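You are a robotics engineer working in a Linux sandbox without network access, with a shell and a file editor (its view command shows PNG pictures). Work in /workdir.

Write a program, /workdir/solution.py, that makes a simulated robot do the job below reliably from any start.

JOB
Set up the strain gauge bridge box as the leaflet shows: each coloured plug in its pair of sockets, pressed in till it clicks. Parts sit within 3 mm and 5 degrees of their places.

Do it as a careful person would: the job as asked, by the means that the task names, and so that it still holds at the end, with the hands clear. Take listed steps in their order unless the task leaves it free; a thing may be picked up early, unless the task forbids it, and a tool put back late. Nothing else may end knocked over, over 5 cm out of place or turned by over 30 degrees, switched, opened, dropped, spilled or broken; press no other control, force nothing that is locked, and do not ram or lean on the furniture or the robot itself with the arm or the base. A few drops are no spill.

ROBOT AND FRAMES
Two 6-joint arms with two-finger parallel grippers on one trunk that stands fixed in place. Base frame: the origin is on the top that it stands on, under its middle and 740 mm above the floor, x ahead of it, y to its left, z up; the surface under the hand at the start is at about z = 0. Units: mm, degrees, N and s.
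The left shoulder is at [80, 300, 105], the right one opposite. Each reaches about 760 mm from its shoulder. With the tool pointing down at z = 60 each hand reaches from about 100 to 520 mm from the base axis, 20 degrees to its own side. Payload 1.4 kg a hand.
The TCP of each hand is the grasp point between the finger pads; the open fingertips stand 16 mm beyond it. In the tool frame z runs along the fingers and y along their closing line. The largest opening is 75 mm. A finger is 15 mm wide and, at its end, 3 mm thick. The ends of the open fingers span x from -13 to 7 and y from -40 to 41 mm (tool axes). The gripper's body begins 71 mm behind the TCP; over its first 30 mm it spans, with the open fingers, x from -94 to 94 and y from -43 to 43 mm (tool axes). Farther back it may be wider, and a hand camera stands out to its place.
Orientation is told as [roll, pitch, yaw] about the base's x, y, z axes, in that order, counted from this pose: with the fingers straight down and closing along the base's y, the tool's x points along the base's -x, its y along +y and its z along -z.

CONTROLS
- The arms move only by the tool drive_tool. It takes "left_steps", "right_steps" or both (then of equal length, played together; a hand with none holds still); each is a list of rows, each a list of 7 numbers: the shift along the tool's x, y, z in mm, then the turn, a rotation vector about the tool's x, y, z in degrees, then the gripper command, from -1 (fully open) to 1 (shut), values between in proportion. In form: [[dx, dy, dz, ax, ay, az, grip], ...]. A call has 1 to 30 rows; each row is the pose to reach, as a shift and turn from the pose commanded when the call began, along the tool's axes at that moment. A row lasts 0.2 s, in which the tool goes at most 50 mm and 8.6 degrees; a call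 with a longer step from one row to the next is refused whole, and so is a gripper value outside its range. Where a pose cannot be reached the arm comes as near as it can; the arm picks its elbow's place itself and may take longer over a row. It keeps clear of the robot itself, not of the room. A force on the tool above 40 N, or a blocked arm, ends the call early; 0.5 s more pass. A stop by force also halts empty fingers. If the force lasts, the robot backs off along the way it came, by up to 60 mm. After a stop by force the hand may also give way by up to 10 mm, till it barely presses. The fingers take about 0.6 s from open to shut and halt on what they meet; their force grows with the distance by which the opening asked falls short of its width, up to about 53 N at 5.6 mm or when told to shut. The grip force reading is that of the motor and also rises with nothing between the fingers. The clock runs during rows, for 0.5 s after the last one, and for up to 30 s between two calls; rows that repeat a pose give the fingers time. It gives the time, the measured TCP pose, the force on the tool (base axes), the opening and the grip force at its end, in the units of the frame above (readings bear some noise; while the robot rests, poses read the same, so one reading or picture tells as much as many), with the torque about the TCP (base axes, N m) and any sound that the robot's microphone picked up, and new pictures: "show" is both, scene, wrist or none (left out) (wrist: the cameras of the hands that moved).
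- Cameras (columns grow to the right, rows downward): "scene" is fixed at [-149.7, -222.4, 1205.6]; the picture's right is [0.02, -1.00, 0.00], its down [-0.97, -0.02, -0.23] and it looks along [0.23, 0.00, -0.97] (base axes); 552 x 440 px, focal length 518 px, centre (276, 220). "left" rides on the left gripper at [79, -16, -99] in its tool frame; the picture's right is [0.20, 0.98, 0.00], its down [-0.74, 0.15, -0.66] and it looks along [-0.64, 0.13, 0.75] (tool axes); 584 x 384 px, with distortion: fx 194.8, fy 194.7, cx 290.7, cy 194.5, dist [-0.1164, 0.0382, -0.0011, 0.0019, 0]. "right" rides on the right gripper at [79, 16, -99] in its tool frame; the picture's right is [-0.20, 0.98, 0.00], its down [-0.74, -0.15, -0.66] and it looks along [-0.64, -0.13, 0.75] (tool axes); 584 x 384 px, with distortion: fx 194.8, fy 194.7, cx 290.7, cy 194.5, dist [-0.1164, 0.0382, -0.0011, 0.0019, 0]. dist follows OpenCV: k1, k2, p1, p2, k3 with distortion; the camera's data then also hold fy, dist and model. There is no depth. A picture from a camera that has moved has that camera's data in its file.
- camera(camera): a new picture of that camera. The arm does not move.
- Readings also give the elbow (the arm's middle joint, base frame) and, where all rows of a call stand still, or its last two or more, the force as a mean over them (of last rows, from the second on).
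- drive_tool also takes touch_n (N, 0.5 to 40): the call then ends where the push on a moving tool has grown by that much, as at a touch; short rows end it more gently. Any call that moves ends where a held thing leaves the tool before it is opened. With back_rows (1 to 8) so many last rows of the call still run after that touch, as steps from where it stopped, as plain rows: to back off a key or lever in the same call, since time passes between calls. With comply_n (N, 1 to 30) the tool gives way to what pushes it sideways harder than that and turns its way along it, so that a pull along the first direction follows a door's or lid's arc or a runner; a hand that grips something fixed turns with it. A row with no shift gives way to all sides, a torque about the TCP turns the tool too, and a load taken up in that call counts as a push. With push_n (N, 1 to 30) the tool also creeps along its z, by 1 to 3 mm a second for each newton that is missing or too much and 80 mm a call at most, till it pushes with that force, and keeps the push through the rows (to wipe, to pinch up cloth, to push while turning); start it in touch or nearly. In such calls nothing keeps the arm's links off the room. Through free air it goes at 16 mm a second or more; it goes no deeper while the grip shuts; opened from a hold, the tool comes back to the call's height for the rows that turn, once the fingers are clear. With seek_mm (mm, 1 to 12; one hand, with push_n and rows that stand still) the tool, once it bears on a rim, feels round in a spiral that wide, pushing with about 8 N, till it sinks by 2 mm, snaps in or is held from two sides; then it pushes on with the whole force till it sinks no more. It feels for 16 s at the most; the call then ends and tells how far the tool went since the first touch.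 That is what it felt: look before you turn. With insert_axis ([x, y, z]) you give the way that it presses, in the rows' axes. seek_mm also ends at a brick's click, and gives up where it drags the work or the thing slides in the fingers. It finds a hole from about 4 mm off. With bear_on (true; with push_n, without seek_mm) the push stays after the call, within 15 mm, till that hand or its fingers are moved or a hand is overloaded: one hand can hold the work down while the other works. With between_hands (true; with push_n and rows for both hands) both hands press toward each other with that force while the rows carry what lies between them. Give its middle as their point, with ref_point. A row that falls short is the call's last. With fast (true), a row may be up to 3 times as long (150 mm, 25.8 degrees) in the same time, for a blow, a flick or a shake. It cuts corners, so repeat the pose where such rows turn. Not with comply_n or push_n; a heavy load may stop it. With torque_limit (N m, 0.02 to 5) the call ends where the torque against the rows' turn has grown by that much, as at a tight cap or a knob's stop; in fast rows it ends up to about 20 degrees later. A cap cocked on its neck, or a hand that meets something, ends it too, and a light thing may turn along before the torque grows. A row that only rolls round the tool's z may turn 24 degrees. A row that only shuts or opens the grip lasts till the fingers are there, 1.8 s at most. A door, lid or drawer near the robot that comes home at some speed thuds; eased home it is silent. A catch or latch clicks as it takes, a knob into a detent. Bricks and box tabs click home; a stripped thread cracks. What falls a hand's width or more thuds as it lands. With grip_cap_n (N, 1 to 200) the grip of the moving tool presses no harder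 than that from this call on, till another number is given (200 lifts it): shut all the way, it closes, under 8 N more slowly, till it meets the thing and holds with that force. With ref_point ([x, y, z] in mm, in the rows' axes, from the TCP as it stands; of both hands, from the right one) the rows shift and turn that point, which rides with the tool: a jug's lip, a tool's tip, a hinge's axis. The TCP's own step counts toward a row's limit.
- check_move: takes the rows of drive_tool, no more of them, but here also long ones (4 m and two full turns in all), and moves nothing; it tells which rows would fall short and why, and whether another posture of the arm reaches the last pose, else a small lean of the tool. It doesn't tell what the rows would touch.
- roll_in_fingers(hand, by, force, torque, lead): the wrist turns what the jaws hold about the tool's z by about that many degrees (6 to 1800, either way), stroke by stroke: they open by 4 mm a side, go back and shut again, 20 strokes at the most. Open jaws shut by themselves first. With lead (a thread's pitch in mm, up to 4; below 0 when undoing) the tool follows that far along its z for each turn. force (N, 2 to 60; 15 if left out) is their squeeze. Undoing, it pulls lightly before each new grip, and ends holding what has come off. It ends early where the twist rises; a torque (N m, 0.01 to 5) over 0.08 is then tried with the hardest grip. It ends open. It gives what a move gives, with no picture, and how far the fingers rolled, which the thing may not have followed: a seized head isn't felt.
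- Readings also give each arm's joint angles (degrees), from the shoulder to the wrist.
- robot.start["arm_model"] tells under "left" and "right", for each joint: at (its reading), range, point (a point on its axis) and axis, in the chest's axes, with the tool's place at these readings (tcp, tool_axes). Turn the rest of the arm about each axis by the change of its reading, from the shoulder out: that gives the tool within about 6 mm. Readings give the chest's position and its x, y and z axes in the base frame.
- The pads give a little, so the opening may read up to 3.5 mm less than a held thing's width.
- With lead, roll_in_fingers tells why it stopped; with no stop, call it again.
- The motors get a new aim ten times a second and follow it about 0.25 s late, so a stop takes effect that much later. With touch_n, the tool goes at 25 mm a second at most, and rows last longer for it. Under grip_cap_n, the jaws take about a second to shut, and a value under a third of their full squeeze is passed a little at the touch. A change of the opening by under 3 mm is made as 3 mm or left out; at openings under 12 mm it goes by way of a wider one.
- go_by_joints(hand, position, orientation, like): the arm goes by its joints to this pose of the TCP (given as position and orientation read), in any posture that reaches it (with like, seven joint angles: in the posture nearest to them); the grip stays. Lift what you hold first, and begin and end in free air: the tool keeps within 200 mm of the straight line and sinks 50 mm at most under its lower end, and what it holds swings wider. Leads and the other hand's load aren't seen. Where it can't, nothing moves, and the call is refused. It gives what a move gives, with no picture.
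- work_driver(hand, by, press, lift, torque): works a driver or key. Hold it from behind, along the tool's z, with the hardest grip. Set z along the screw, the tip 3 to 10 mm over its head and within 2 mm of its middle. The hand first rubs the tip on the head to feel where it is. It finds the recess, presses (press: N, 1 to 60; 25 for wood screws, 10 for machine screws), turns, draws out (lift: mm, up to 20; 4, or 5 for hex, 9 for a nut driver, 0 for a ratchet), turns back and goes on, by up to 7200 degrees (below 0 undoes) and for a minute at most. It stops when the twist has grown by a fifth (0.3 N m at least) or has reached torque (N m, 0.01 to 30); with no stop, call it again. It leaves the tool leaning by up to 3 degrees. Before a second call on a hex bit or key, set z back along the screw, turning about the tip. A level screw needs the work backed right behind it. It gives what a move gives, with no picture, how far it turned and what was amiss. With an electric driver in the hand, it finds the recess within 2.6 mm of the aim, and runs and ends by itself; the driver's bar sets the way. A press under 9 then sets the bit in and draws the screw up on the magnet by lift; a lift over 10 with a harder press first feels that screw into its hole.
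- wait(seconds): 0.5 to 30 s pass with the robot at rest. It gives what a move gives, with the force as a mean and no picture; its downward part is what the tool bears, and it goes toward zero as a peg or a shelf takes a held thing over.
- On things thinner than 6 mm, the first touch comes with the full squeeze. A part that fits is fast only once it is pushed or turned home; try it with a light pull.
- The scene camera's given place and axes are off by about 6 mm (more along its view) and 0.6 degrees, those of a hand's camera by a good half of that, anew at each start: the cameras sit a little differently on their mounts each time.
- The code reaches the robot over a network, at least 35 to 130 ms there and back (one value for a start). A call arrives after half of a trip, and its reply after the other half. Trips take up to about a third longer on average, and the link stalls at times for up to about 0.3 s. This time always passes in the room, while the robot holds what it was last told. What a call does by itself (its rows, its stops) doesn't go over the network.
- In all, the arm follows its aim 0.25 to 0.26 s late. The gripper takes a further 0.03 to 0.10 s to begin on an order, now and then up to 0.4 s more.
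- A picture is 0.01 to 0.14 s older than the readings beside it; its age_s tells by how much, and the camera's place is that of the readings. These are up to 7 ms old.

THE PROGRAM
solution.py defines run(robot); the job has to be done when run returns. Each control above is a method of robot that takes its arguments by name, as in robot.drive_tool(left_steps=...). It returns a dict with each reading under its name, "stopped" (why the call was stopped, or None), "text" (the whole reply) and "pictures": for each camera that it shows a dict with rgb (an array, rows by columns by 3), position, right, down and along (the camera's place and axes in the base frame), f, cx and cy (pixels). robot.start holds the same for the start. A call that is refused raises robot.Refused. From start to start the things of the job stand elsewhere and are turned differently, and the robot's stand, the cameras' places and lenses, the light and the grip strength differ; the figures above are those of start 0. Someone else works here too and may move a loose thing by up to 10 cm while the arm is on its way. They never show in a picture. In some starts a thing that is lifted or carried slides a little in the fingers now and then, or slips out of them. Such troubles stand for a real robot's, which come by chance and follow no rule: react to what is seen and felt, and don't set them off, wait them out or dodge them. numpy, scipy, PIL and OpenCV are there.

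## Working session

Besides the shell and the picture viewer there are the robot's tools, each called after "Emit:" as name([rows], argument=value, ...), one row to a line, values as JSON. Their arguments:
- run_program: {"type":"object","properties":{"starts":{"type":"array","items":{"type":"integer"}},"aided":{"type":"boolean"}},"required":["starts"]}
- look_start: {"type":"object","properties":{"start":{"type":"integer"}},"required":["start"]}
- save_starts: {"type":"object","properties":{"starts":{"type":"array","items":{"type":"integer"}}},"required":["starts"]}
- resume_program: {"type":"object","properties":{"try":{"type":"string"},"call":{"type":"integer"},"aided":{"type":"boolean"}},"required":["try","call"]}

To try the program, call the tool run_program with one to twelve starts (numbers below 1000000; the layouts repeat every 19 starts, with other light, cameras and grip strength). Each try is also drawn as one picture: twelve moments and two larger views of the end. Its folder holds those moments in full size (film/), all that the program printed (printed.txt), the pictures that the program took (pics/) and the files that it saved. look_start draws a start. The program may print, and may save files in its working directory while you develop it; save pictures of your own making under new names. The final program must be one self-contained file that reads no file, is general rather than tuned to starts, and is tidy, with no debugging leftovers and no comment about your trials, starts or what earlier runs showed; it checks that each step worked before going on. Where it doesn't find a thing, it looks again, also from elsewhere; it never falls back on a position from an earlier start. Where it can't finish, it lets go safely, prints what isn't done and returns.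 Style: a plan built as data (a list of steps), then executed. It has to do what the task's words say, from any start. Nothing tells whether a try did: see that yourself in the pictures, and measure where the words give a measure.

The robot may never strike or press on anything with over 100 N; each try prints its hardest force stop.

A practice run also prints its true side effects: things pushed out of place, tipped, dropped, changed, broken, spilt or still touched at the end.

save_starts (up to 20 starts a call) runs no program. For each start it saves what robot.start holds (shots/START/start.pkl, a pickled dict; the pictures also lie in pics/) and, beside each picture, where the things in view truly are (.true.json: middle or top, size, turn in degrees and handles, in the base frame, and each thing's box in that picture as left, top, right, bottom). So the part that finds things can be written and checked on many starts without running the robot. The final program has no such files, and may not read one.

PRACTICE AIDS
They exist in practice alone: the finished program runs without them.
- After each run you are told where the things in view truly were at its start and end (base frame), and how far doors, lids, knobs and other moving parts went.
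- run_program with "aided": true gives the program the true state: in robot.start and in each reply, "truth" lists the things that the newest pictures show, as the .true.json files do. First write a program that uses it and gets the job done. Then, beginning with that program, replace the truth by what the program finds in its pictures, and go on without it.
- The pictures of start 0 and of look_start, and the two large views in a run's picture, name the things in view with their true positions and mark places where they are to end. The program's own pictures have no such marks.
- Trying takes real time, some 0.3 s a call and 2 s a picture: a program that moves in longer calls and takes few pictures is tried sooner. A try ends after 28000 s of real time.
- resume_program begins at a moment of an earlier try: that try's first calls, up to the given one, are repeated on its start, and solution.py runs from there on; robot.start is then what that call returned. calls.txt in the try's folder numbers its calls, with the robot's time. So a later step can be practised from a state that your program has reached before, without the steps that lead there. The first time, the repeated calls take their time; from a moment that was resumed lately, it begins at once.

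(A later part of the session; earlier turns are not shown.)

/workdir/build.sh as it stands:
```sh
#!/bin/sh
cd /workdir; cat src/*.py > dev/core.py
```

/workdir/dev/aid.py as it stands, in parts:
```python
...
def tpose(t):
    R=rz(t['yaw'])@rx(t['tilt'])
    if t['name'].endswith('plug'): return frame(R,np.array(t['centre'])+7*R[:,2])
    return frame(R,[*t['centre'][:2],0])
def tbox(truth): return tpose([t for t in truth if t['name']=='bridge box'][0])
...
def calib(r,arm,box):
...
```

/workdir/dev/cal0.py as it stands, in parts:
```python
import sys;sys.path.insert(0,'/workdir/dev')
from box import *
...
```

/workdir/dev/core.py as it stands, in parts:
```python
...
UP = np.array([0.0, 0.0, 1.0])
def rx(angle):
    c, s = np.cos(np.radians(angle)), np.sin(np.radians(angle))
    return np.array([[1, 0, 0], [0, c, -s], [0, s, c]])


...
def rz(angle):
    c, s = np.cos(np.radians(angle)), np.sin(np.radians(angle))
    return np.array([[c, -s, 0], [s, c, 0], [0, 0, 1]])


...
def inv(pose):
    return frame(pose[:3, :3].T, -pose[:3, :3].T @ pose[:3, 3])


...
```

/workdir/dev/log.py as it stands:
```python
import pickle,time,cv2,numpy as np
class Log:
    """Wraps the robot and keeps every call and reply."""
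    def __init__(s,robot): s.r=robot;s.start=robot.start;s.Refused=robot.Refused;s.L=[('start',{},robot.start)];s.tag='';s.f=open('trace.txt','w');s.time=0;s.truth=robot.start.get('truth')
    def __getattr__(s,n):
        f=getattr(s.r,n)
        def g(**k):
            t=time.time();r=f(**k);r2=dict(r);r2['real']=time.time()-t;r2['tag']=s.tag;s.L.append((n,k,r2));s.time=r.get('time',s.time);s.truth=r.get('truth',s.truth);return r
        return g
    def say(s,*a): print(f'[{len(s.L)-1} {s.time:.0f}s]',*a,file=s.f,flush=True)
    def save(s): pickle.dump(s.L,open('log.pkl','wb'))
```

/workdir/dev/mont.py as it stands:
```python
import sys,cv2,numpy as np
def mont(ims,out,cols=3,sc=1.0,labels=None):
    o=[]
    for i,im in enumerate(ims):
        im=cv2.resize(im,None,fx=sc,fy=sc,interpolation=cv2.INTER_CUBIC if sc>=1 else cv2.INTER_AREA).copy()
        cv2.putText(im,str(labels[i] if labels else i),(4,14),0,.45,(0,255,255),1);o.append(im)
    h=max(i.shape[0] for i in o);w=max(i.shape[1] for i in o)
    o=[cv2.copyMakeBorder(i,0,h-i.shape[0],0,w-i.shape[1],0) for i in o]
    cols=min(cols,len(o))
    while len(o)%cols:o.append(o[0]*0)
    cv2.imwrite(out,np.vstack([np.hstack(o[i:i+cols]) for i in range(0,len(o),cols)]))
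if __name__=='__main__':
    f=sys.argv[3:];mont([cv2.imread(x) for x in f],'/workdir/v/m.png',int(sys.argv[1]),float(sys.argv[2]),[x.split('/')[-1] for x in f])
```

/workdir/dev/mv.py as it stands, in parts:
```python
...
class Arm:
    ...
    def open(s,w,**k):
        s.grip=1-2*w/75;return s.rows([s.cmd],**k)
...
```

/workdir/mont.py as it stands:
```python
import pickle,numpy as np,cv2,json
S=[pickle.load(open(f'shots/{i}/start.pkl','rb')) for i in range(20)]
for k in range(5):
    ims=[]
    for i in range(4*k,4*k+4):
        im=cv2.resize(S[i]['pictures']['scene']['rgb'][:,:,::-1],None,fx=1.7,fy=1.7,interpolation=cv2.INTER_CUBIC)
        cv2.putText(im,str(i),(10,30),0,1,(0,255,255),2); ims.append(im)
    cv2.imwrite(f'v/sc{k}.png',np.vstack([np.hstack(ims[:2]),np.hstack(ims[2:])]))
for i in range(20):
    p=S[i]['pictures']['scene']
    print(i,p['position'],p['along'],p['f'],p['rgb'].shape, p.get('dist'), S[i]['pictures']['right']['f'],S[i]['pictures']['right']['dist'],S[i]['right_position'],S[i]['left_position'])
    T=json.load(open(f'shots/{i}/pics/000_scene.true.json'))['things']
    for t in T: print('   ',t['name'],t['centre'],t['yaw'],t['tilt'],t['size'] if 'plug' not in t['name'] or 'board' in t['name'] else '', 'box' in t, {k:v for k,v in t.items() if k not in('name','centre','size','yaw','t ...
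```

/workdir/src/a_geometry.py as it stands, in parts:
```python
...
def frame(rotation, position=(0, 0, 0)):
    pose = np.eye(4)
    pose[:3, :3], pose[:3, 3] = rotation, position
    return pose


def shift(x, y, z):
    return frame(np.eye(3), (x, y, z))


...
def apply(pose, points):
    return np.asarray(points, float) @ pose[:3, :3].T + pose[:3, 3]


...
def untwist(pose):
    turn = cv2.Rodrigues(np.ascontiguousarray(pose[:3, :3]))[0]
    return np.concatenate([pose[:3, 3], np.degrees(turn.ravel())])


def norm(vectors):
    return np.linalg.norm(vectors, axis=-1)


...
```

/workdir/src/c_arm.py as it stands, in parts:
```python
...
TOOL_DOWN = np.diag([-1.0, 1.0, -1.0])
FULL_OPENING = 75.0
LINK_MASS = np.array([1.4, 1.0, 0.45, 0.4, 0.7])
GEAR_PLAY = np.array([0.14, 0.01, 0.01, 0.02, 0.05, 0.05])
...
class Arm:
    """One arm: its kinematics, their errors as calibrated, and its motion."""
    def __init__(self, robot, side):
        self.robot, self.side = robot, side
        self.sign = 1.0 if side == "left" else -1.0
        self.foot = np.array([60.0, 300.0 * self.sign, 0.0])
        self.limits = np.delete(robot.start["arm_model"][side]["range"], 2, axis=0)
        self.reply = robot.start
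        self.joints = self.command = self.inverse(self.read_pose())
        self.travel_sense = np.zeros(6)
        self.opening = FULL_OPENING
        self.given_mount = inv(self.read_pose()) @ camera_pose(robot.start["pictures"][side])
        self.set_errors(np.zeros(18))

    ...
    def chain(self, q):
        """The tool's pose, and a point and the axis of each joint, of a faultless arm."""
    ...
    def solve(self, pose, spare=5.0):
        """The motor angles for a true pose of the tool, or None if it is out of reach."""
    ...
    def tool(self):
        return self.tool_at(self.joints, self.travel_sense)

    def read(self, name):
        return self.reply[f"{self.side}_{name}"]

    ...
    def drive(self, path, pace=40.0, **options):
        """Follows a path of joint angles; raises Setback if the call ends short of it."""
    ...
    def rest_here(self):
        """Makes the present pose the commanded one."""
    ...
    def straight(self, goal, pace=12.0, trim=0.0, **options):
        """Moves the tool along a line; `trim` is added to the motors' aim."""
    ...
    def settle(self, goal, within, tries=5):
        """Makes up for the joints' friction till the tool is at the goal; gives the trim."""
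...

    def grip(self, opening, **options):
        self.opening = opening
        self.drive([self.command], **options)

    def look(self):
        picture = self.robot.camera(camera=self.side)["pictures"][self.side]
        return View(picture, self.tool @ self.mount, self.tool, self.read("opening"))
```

```bash
cd /workdir; cat runs/006_start9/trace.txt | sed 's/  */ /g'
```

```text
[20 25s] cal right 9 [0.97 1.1 1.78 1.52 1.45 2.12 1.91 1.63 2.83] [ 0. -0.05 -0.56 -0.06 -0.43 3.22 -0.16 1.28 -7.14 -0.2 -0.08 -0.03 1.38 -3.38 -4.38 -0.18 -0.85 0.01]
[25 32s] at [-0.33 0.14 -0.15] [-0. -0.17 0.09] F [-0.3, 0.1, 1.5] dq [ 0.12 0.52 0.01 -0.27 0.24 -0.34] 35.9 []
[27 33s] grip [-0.28 0.25 -1.42] [-0.3 -0.23 -0.32] F [-0.6, 0.4, 0.2] dq [ 0.14 0.22 0.01 -0.28 0.3 0.08] 15.1 []
[29 34s] lift3 [-1.46 0.26 1.8 ] [-0.19 -0.16 0.04] F [-4.0, 0.2, -1.4] dq [-0.02 0.07 -0.31 0.03 0.11 -0.03] 15.1 []
[30 35s] lift6 [-1.29 0.06 4.66] [-0.3 -0.07 0.1 ] F [-0.5, 0.2, -1.7] dq [-0.09 -0.08 -0.21 -0.01 -0. -0.11] 15.1 []
[31 36s] lift10 [-1.38 0.16 7.28] [-0.4 -0.14 0.14] F [0.0, -0.4, -1.4] dq [-0.02 -0.24 -0.37 0.19 0.09 -0.13] 15.1 []
[32 37s] lift15 [-1.82 -0.08 12.17] [-0.41 -0.14 0.12] F [3.6, 0.1, 0.0] dq [ 0.19 -0.14 -0.49 0.21 0.08 -0.02] 15.1 []
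[33 38s] lift25 [-2.19 -0.01 22.35] [-0.41 -0.14 0.13] F [-3.3, 1.0, -2.4] dq [ 0.17 -0.03 -0.54 0.16 0.08 -0.04] 15.1 []
[34 39s] lift60 [-1.28 -0.05 56.33] [-0.52 -0.14 0.12] F [-0.3, 0.4, -3.2] dq [ 0.17 -0.26 -0.56 0.29 0.07 -0.05] 15.1 []
[43 47s] hover 6 0 [ 6.38 0.04 16.61] [-0.1 0.04 -0.08] F [-1.7, 1.3, -1.4] dq [-0.06 -0.27 -0.16 -0.04 0.25 0.26] 14.9 []
[45 48s] z14 [ 7.23 0.79 16.61] [ 0.16 -0.16 -0. ] F [0.7, 0.0, 1.0] dq [-0.07 -0.18 0.44 -0.37 0.24 0.14] 14.9 []
[46 49s] z12 [ 7.05 0.64 15.28] [ 0.07 -0.07 0.01] F [-0.2, 0.3, 0.8] dq [-0.1 -0.23 0.62 -0.64 0.22 0.12] 14.9 []
[47 50s] z10 [ 7.13 0.65 15.17] [ 0.16 -0.09 0.03] F [3.0, 2.0, 3.0] dq [-0.13 -0.12 0.92 -0.97 0.16 0.08] 14.9 []
[48 50s] z8 [ 7.02 0.52 15.11] [ 0.35 -0.28 0. ] F [2.2, 1.9, 3.8] dq [-0.07 0.23 0.96 -1.08 0.2 0.15] 14.9 []
[49 51s] z6 [ 7.1 0.56 14.91] [ 0.35 -0.28 -0. ] F [2.3, 1.7, 5.3] dq [-0.06 0.25 1.34 -1.48 0.2 0.16] 14.9 []
[50 52s] z4 [ 7.1 0.56 14.91] [ 0.35 -0.28 -0. ] F [2.5, 3.3, 7.1] dq [-0.05 0.31 1.73 -1.92 0.2 0.16] 14.9 []
[51 53s] z2 [ 7.13 0.55 14.79] [ 0.44 -0.3 0.17] F [3.2, 3.5, 7.1] dq [-0.06 0.41 2.03 -2.24 0.14 -0.05] 14.9 []
[52 54s] z0 [ 6.59 0.25 14.7 ] [ 0.93 -0.8 0.21] F [-0.2, 2.1, 6.9] dq [ 0.02 1.25 1.47 -1.82 0.25 -0.07] 14.9 []
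[53 54s] z-2 [ 6.47 -0. 14.58] [ 1.11 -0.84 0.26] F [0.7, 2.2, 9.4] dq [-0.04 1.5 1.58 -2.02 0.13 -0.13] 14.9 []
[57 58s] hover 3 0 [ 2.91 -0.01 17.36] [ 0.08 -0.07 0.1 ] F [1.8, 0.8, 1.1] dq [ 0.23 0.37 0.08 -0.18 -0.04 -0.14] 14.9 []
[59 59s] z12 [ 3.48 0.54 15.05] [ 0.26 -0.11 0.01] F [2.5, 1.8, 4.3] dq [ 0.17 0.41 0.64 -0.62 -0.15 -0.09] 14.9 []
[60 60s] z8 [ 3.51 0.5 14.87] [ 0.17 -0.09 -0.03] F [2.4, 3.1, 6.8] dq [ 0.27 0.44 1.48 -1.56 -0.1 0.01] 14.9 []
[67 66s] hover 2 0 [ 2.64 -0.22 16.91] [ 0.17 -0.17 0.06] F [-2.5, -1.8, -2.1] dq [ 0.5 -0.13 -0.08 -0.04 0.03 0.26] 14.9 []
[69 67s] z12 [ 3.49 0.84 15.13] [ 0.36 -0.29 0.08] F [0.3, 0.7, 2.1] dq [ 0.31 -0.15 0.7 -0.57 -0.01 0.17] 14.9 []
[70 68s] z8 [ 3.3 1.1 14.87] [ 0.54 -0.4 0.09] F [1.3, 1.4, 5.0] dq [ 0.24 0.13 1.22 -1.16 -0.05 0.09] 14.9 []
[77 74s] hover 1 0 [ 1.13 0.39 16.7 ] [-0.02 -0.14 -0.07] F [-0.4, -0.6, -0.4] dq [ 0.25 0.06 -0.05 0.06 0.02 0.21] 14.9 []
[79 75s] z12 [ 0.84 0.34 13.18] [ 0.07 -0.15 -0.05] F [1.9, 0.0, 0.9] dq [ 0.17 0.21 0.09 -0.16 -0.04 0.14] 14.9 []
[80 76s] z8 [ 0.74 0.18 10.99] [ 0.07 -0.15 -0.06] F [1.3, 1.7, 2.3] dq [ 0.19 0.3 0.39 -0.55 -0.04 0.16] 14.9 []
[85 80s] hover -1 0 [-1.35 -0.08 16.93] [-0.11 0.04 0. ] F [-0.6, -1.4, -1.1] dq [ 0.26 -0.1 -0.37 -0.01 0.2 0.4 ] 14.9 []
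[87 82s] z12 [ 0.29 1.31 16.05] [ 0.34 -0.29 -0. ] F [0.9, 1.0, 0.7] dq [ 0.24 0.04 0.44 -0.38 0.14 0.39] 14.9 []
[88 83s] z8 [-0.12 0.65 13.26] [ 0.24 -0.1 -0. ] F [0.5, -0.1, 2.0] dq [ 0.25 0.05 0.66 -0.82 0.04 0.39] 14.9 []
[91 85s] hover -2 0 [-1.82 -0.26 17.12] [ 0.05 0.1 -0. ] F [-0.1, -1.1, -0.2] dq [-0.05 -0.08 0.04 -0.06 -0.21 0.03] 14.9 []
[93 86s] z12 [-0.54 0.34 13.23] [ 0.33 -0.12 -0.01] F [2.0, 1.9, 2.2] dq [ 0.12 -0.02 0.26 0.03 -0.23 0.1 ] 14.9 []
[94 87s] z8 [-0.1 0.21 11.12] [ 0.63 -0.14 -0.04] F [2.2, 2.5, 1.9] dq [ 0.03 0.2 0.42 -0.11 -0.41 0.11] 14.9 []
[101 93s] hover -3 0 [-2.9 0.39 16.69] [ 0. -0.02 -0. ] F [0.1, 0.7, 0.4] dq [ 0.23 -0.26 0.51 -0.26 -0.23 0.21] 14.9 []
[103 94s] z12 [-3.44 -0.03 14.98] [ 0.09 -0.13 0.08] F [2.5, 3.0, 4.4] dq [ 0.27 0.08 0.86 -0.8 -0.21 0.15] 14.9 []
[104 95s] z8 [-3.48 0.09 14.78] [ 0.09 -0.13 0.1 ] F [3.4, 2.6, 7.8] dq [ 0.24 0.16 1.62 -1.65 -0.21 0.12] 14.9 []
[111 101s] hover 0 3 [ 0.9 3.47 16.87] [ 0.09 -0.12 0.1 ] F [1.2, 0.0, 0.0] dq [ 0.31 -0.46 0.36 -0.05 -0.06 0.19] 14.9 []
[113 102s] z12 [ 0.86 3.31 15.02] [ 0.09 -0.05 0.06] F [0.9, 1.6, 2.4] dq [ 0.25 -0.41 0.99 -0.79 -0.14 0.23] 14.9 []
[114 104s] z8 [ 0.2 3.28 14.76] [ 0.37 -0.34 0.09] F [5.1, 3.5, 6.4] dq [ 0.15 0.18 1.15 -1.12 -0.08 0.13] 14.9 []
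[121 109s] hover 0 2 [ 0.92 2.44 16.77] [-0.01 -0.05 -0.04] F [0.3, 1.0, 0.0] dq [ 0.31 -0.09 0.16 -0.15 0.28 0.57] 14.9 []
[123 110s] z12 [ 0.34 0.83 12.6 ] [-0.03 0.29 -0.06] F [2.8, 1.6, 2.4] dq [ 0.36 0.03 0.12 -0.46 -0.04 0.62] 14.9 []
[124 112s] z8 [ 0.43 0.73 10.5 ] [ 0.07 0.29 -0.04] F [2.8, 2.5, 5.1] dq [ 0.34 0.15 0.41 -0.79 -0.1 0.6 ] 14.9 []
[131 118s] hover 0 1 [-0.47 1.27 16.47] [-0.1 0.15 0.08] F [0.7, 0.7, -1.7] dq [ 0.2 -0.63 0.12 -0.14 -0.28 0.05] 14.9 []
[133 119s] z12 [ 0.73 2.19 15.08] [ 0.28 -0.33 0.05] F [2.8, 2.5, 1.3] dq [ 0.44 -0.32 0.64 -0.34 -0.12 0.19] 14.9 []
[134 120s] z8 [ 0.73 2.35 14.77] [ 0.37 -0.35 0.04] F [2.0, 2.9, 4.6] dq [ 0.3 -0.18 1.31 -1.07 -0.19 0.15] 14.9 []
[141 126s] hover 0 -1 [-0.06 -1.26 17.44] [ 0.18 -0.08 0.13] F [0.5, 0.1, 1.0] dq [ 0.09 -0.03 -0.25 0.24 -0.13 0.17] 14.9 []
[143 127s] z12 [ 0. -1.06 14.19] [ 0.27 -0.25 0.11] F [3.0, 1.1, 2.6] dq [ 0.13 0.15 -0.05 0.06 -0.03 0.21] 14.9 []
[144 128s] z8 [ 0.55 -0.98 13.19] [ 0.46 -0.37 0.13] F [1.3, 2.2, 3.4] dq [ 0.25 0.32 0.43 -0.37 -0.07 0.23] 14.9 []
[151 134s] hover 0 -2 [ 0.18 -1.95 16.79] [-0.1 0.03 0.18] F [-0.7, -0.2, -2.4] dq [ 0.35 -0.13 -0.1 0.04 0.23 0.2 ] 14.9 []
[153 135s] z12 [ 0.96 -1.52 13.89] [ 0.08 -0.08 0.24] F [1.1, 1.5, 2.4] dq [ 0.41 -0.1 0.33 -0.2 0.2 0.16] 14.9 []
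[154 136s] z8 [ 0.97 -1.35 13.79] [ 0.09 -0.17 0.16] F [1.4, 2.7, 3.4] dq [ 0.42 0.04 1.07 -1.01 0.27 0.27] 14.9 []
[161 142s] hover 0 -3 [-0.05 -3.31 16.77] [-0.02 0.02 0.03] F [0.3, 0.4, 0.3] dq [ 0.24 -0.11 -0.29 0.21 0.07 0.46] 14.9 []
[163 143s] z12 [ 0.26 -2.74 15.2 ] [ 0.16 -0.17 0.07] F [1.8, 1.1, 1.2] dq [ 0.17 0.08 0.29 -0.27 0.11 0.39] 14.9 []
[164 144s] z8 [ 0.31 -2.78 14.99] [ 0.35 -0.29 0.16] F [2.1, 2.5, 6.0] dq [ 0.19 0.36 0.82 -0.86 0.07 0.31] 14.9 []
[171 150s] hover 0 0 [ 0.66 1.15 15.28] [ 0.08 -0.16 -0.1 ] F [1.9, 1.7, 1.1] dq [ 0.39 -0. -0.08 0.03 0.05 0.68] 14.9 []
[173 151s] z14 [ 0.41 0.92 13.64] [ 0.17 -0.09 -0. ] F [0.6, 0.2, 0.9] dq [ 0.35 0.1 0.09 -0.22 -0.09 0.54] 14.9 []
[174 152s] z12 [ 0.43 1.03 13.54] [ 0.17 -0.18 -0.03] F [1.2, -0.1, 2.7] dq [ 0.4 0.18 0.44 -0.59 -0.01 0.59] 14.9 []
[175 153s] z10 [ 0.38 0.69 11.84] [ 0.16 -0.01 0.09] F [0.1, -1.2, 1.1] dq [ 0.36 0.12 0.55 -0.76 -0.17 0.45] 14.9 []
[176 153s] z8 [ 0.32 0.58 11.11] [ 0.25 -0.11 0.08] F [2.8, 1.7, 2.9] dq [ 0.4 0.31 0.62 -0.89 -0.15 0.49] 14.9 []
[177 154s] z6 [ 0.56 0.68 10.03] [ 0.26 -0.11 0.06] F [2.0, 2.1, 4.3] dq [ 0.44 0.29 0.86 -1.1 -0.15 0.53] 14.9 []
[178 155s] z4 [0.43 0.53 9.52] [ 0.25 -0.11 0.06] F [2.2, 1.4, 4.9] dq [ 0.46 0.37 1.09 -1.42 -0.15 0.55] 14.9 []
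[179 156s] z2 [0.42 0.25 8.93] [ 0.53 -0.23 0.13] F [0.5, 0.3, 4.3] dq [ 0.46 0.73 1.01 -1.38 -0.25 0.45] 14.9 []
[180 157s] z0 [0.29 0.34 7.14] [ 0.53 -0.32 0.07] F [0.8, 1.1, 5.7] dq [ 0.45 0.81 0.96 -1.36 -0.17 0.54] 14.9 []
[181 157s] z-2 [0.3 0.34 6.55] [ 0.53 -0.32 0.07] F [1.3, 1.6, 6.4] dq [ 0.45 0.86 1.22 -1.67 -0.17 0.54] 14.9 []
[182 158s] z-4 [0.35 0.34 6.15] [ 0.53 -0.32 0.13] F [2.2, 1.9, 8.9] dq [ 0.49 0.91 1.53 -2.03 -0.17 0.48] 14.9 []
[183 159s] z-6 [0.21 0.24 5.55] [ 0.53 -0.32 0.06] F [2.2, 2.7, 9.2] dq [ 0.46 1.01 1.73 -2.32 -0.17 0.55] 14.9 []
[184 160s] z-8 [0.22 0.15 5.13] [ 0.62 -0.33 0.15] F [2.6, 1.9, 9.7] dq [ 0.46 1.14 1.92 -2.57 -0.23 0.45] 14.9 []
[185 161s] z-10 [ 0.44 -0.05 5.03] [ 0.72 -0.24 0.1 ] F [1.8, 2.4, 11.3] dq [ 0.4 1.23 2.23 -2.95 -0.37 0.48] 14.9 []
[186 162s] z-12 [-0.06 0.14 4.82] [ 1.01 -0.46 0. ] F [0.0, -0.4, 10.3] dq [ 0.3 1.71 2.07 -2.91 -0.39 0.49] 14.9 []
[188 163s] relax [ 0.08 -0.01 5.29] [ 0.93 -0.37 0.03] F [-2.7, -2.4, 2.0] dq [ 0.37 1.16 0.11 -0.54 -0.41 0.46] 14.9 []
[189 164s] open [0.65 0.95 0.8 ] [ 0.46 -0.1 0.07] F [0.6, -0.7, 0.2] dq [ 0.32 0.29 0.13 -0.21 -0.27 0.41] 30.0 []
[191 165s] [{'name': 'bridge box', 'centre': [285.0, -155.0, 24.0], 'size': [256.0, 150.0, 48.0], 'yaw': -90.0, 'tilt': 0, 'foot_top_z': [0.0, 48.0]}, {'name': 'blue dummy plug', 'centre': [319.0, -128.0, 62.0], 'size': [34.0, 16.0, 46.0], 'yaw': -90.0, 'tilt': 3, 'foot_top_z': [38.0, 86.0]}]
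```

```bash
cd /workdir
python3 - <<'E'
s=open('/workdir/src/c_arm.py').read()
s=s.replace('''    def grip(self''','''    def strain(self, force, point):
        """How far the motors must aim beyond the joints to exert a force at a point."""
        _, points, axes = self.chain(self.joints + self.errors[:6])
        torques = (np.cross(apply(inv(self.stand), point) - points, force) * axes).sum(1) / 1000
        return np.degrees(torques / JOINT_STIFFNESS)

    def grip(self''').replace('''LINK_MASS =''','''JOINT_STIFFNESS = np.array([80.0, 80, 80, 10, 10, 10])
LINK_MASS =''',1)
open('/workdir/src/c_arm.py','w').write(s)
E
./build.sh
cat > solution.py <<'E'
import sys;sys.path.insert(0,'/workdir/dev')
from aid import *
def run(robot):
    r=Log(robot)
    try: body(r)
    finally: r.save()
def body(r):
    a=Arm(r,'right');a.rest_here();B=tbox(r.truth);T0=r.truth
    a.drive([a.command+[0,-15,5,0,0,0]]);calib(r,a,B)
    def rep(t,M): r.say(t,(a.tool-M)[:3,3].round(1),untwist(inv(M)@a.tool)[3:].round(1),'F',a.read('contact_force'),a.read('opening'),[(k,v) for k,v in a.reply.items() if not k.startswith(('left','right','chest')) and k not in('stopped','text','time','truth','pictures')] or '')
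    def tr(n,near):
        r.camera(camera='scene');a.look();r.say([(t['centre'],t['yaw'],t['tilt']) for t in r.truth if t['name'].startswith(n) and norm(t['centre']-near[:3,3])<80 or t['name']=='bridge box'])
    def ins(P,G,n):
        S=P@G;a.drive([a.solve(shift(0,0,40)@S)]);a.look();a.straight(shift(0,0,19)@S);t=a.settle(shift(0,0,19)@S,.7);rep('hover',S);tr(n,S)
        a.straight(shift(0,0,10)@S,pace=3,trim=t);rep('z10',S)
        for F in (4,8,12,16,20,24,28,32):
            h=min(a.tool[2,3]-S[2,3],10)
            a.drive([a.solve(shift(0,0,h)@S)+a.strain(-F*UP,P[:3,3])],pace=6);rep(f' F{F}',S)
            if 'click' in a.reply['text']:break
        tr(n,S)
        a.drive([a.joints],pace=10);rep('relax',S);a.grip(a.read('opening')+10);rep('open',S);a.straight(shift(0,0,50)@S);tr(n,S)
    P=tpose([t for t in T0 if t['name'].startswith('blue')][0])
    G=frame(TOOL_DOWN@rz(180),(0,0,14));M=P@G
    a.opening=36;a.drive([a.solve(shift(0,0,60)@M)]);a.straight(M);a.settle(M,.6);a.grip(0);a.straight(shift(0,0,60)@M)
    ins(B@shift(-28,34,64),G,'blue')
    P=tpose([t for t in T0 if t['name'].startswith('white') and t['centre'][1]<-500][0])
    N=lambda th,flip:frame(rx(-th)@TOOL_DOWN@rz(90 if not flip else -90))@shift(0,0,-9.5)
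    a.drive([a.solve(frame(TOOL_DOWN,(250,-300,150)))])
    Q=frame(rz(180)@rx(90),(60,-630,8))
    G=[g for g in(N(90,0),N(90,1)) if a.solve(P@g) is not None and a.solve(Q@g) is not None][0];M=P@G
    a.opening=50;a.drive([a.solve(shift(0,0,50)@M,1)+[0,-10,0,0,0,0],a.solve(shift(0,0,40)@M,1)]);a.look();a.straight(M);a.settle(M,1);rep('at',M);a.look();a.grip(0);rep('grip',M)
    a.straight(shift(0,0,40)@M);tr('white',M);M=Q@G;a.drive([a.solve(shift(0,0,40)@M)]);a.straight(M);a.settle(M,1,2);rep('put',M);a.grip(50);a.straight(shift(0,0,50)@M);tr('white',M)
    G=frame(rx(-45)@TOOL_DOWN@rz(90))@shift(0,0,-12.5);M=Q@G;r.say(M@a.mount[:,3])
    a.drive([a.solve(shift(0,0,40)@M)]);a.look();a.straight(shift(0,0,4)@M);a.settle(M,.7);rep('at',M);a.look();a.grip(0);rep('grip',M);a.look()
    a.straight(shift(0,0,130)@M,30);tr('white',a.tool);r.say((a.tool@inv(G))[:3,3])
    ins(B@frame(rz(180),(84,34,64)),G,'white')
E
```

```text
(no output)
```

Emit:
run_program(starts=[14], aided=true)

```text
start 14: the program crashed; ended at 72 s after 71 calls; force stops 0; side effects: none; picture: runs/007_start14/film.png
truly, at the start (base frame, mm): bridge box middle [294.0, -208.0, 24.0], turned -94.0 degrees; black link plug middle [326.0, 8.0, 31.0], turned -90.0 degrees; blue dummy plug middle [299.0, -411.0, 31.0], turned -92.0 degrees; yellow shunt plug middle [145.0, -169.0, 8.0], turned -41.0 degrees; white gain plug middle [424.0, -52.0, 8.0], turned 70.0 degrees; black link plug middle [384.0, -388.0, 14.0], turned 68.0 degrees; green dummy plug middle [144.0, -19.0, 8.0], turned 44.0 degrees; red shunt plug middle [409.0, -479.0, 13.0], turned 121.0 degrees; orange gain plug middle [326.0, 80.0, 31.0], turned -90.0 degrees; black link plug middle [258.0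, 196.0, 8.0], turned 45.0 degrees; red shunt plug middle [296.0, -483.0, 31.0], turned -92.0 degrees; white gain plug middle [338.0, -619.0, 8.0], turned -121.0 degrees; leaflet middle [578.0, -231.0, 133.0], turned -96.0 degrees; resistor board middle [295.0, -447.0, 11.0], turned -92.0 degrees; plug board middle [324.0, 44.0, 11.0], turned -90.0 degrees
truly, at the end (base frame, mm): bridge box middle [294.0, -208.0, 24.0], turned -94.0 degrees; black link plug middle [326.0, 8.0, 31.0], turned -90.0 degrees; blue dummy plug middle [329.0, -183.0, 57.0], turned -94.0 degrees; yellow shunt plug middle [145.0, -169.0, 8.0], turned -41.0 degrees; white gain plug middle [424.0, -52.0, 8.0], turned 70.0 degrees; black link plug middle [384.0, -388.0, 14.0], turned 68.0 degrees; green dummy plug middle [144.0, -19.0, 8.0], turned 44.0 degrees; red shunt plug middle [409.0, -479.0, 13.0], turned 121.0 degrees; orange gain plug middle [326.0, 80.0, 31.0], turned -90.0 degrees; black link plug middle [258.0, 196.0, 8.0], turned 45.0 degrees; red shunt plug middle [296.0, -483.0, 31.0], turned -92.0 degrees; white gain plug middle [287.0, -674.0, 8.0], turned -121.0 degrees; plug board middle [324.0, 44.0, 11.0], turned -90.0 degrees; resistor board middle [295.0, -447.0, 11.0], turned -92.0 degrees
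Traceback (most recent call last):
  File "solution.py", line 5, in run
    try: body(r)
         ~~~~^^^
  File "solution.py", line 34, in body
    a.drive([a.solve(shift(0,0,40)@M)]);a.look();a.straight(shift(0,0,4)@M);a.settle(M,.7);rep('at',M);a.look();a.grip(0);rep('grip',M);a.look()
    ~~~~~~~^^^^^^^^^^^^^^^^^^^^^^^^^^^^
  File "/workdir/dev/core.py", line 232, in drive
    rows = self.rows_to(path, pace)
  File "/workdir/dev/core.py", line 219, in rows_to
    part = np.linspace(start, goal, count + 1)
TypeError: unsupported operand type(s) for -: 'NoneType' and 'float'
```

```bash
cd /workdir; cat runs/007_start14/trace.txt | sed 's/  */ /g'; python3 dev/mont.py 3 1 $(ls runs/007_start14/pics/*right.png | tail -12)
```

```text
[20 23s] cal right 9 [0.88 1.45 1.82 0.76 0.97 1.53 1.58 0.81 1.38] [ 0. -0.26 -0.73 -0.45 0.37 -0.26 -0.64 0.83 7.32 -0.33 -0.09 -0.06 -1.6 1.08 -3.78 -0.07 -0.45 0.03]
[33 39s] hover [ 0.1 -0.5 18.8] [ 0. -0.1 0.2] F [-0.3, -0.8, 0.8] 15.4 
[35 39s] [([294.0, -208.0, 24.0], -94.0, 0), ([329.0, -185.0, 75.0], -94.0, 1)]
[36 40s] z10 [ 0.4 1.2 11.5] [ 0.2 -0.2 0.1] F [0.7, -0.3, 2.2] 15.4 
[37 41s] F4 [ 0.4 1.1 10.5] [ 0.1 -0.3 -0.1] F [-0.1, 0.2, 2.8] 15.4 
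[38 42s] F8 [0.1 1.5 7.7] [ 0.1 -0.4 -0.1] F [1.1, -0.5, 4.8] 15.4 
[39 43s] F12 [0.2 1.6 5. ] [-0.2 -0.3 -0.1] F [1.6, 0.8, 10.9] 15.4 
[40 44s] F16 [0.3 1.9 3.7] [-0.3 -0.3 -0.2] F [1.8, 0.3, 13.7] 15.0 
[41 45s] F20 [ 0.4 1.9 -0.6] [-0.4 -0.3 -0.1] F [1.7, 0.6, 18.5] 15.0 [('heard', 'snap')]
[42 46s] F24 [-0.1 1.8 -1.5] [-0.6 -0.1 -0.1] F [1.8, 0.1, 23.8] 15.0 
[43 47s] F28 [-1.4 1.1 -2.9] [-0.7 -0.1 -0.1] F [1.4, 0.3, 27.9] 15.0 
[44 48s] F32 [-1.5 1.1 -5.7] [-1. 0.1 -0.1] F [2.3, 0.8, 31.8] 15.0 
[46 48s] [([294.0, -208.0, 24.0], -94.0, 0), ([329.0, -183.0, 57.0], -94.0, 0)]
[47 50s] relax [0.8 1.1 0.3] [-0. -0.3 -0.2] F [-0.6, 0.8, 1.4] 15.0 
[48 50s] open [0.8 1.1 0.3] [-0. -0.3 -0.2] F [-0.9, 0.5, 0.7] 25.0 
[51 52s] [([294.0, -208.0, 24.0], -94.0, 0), ([329.0, -183.0, 57.0], -94.0, 0)]
[59 63s] at [ 0.1 -0.2 -0.1] [-0. 0. -0.1] F [-6.4, 8.5, -0.9] 50.2 
[61 64s] grip [ 0.3 -1.1 -1.2] [ 0.3 -0.2 -0. ] F [2.4, -2.7, 0.3] 0.0 
[64 65s] [([294.0, -208.0, 24.0], -94.0, 0), ([287.0, -674.0, 8.0], -121.0, 90)]
[67 69s] put [ 0.9 -0.1 -0.3] [ 0.1 -0. -0.1] F [-1.1, -1.2, 0.6] 0.0 
[71 72s] [([294.0, -208.0, 24.0], -94.0, 0)]
[71 72s] [ 46. -605.21 135.95 1. ]
```

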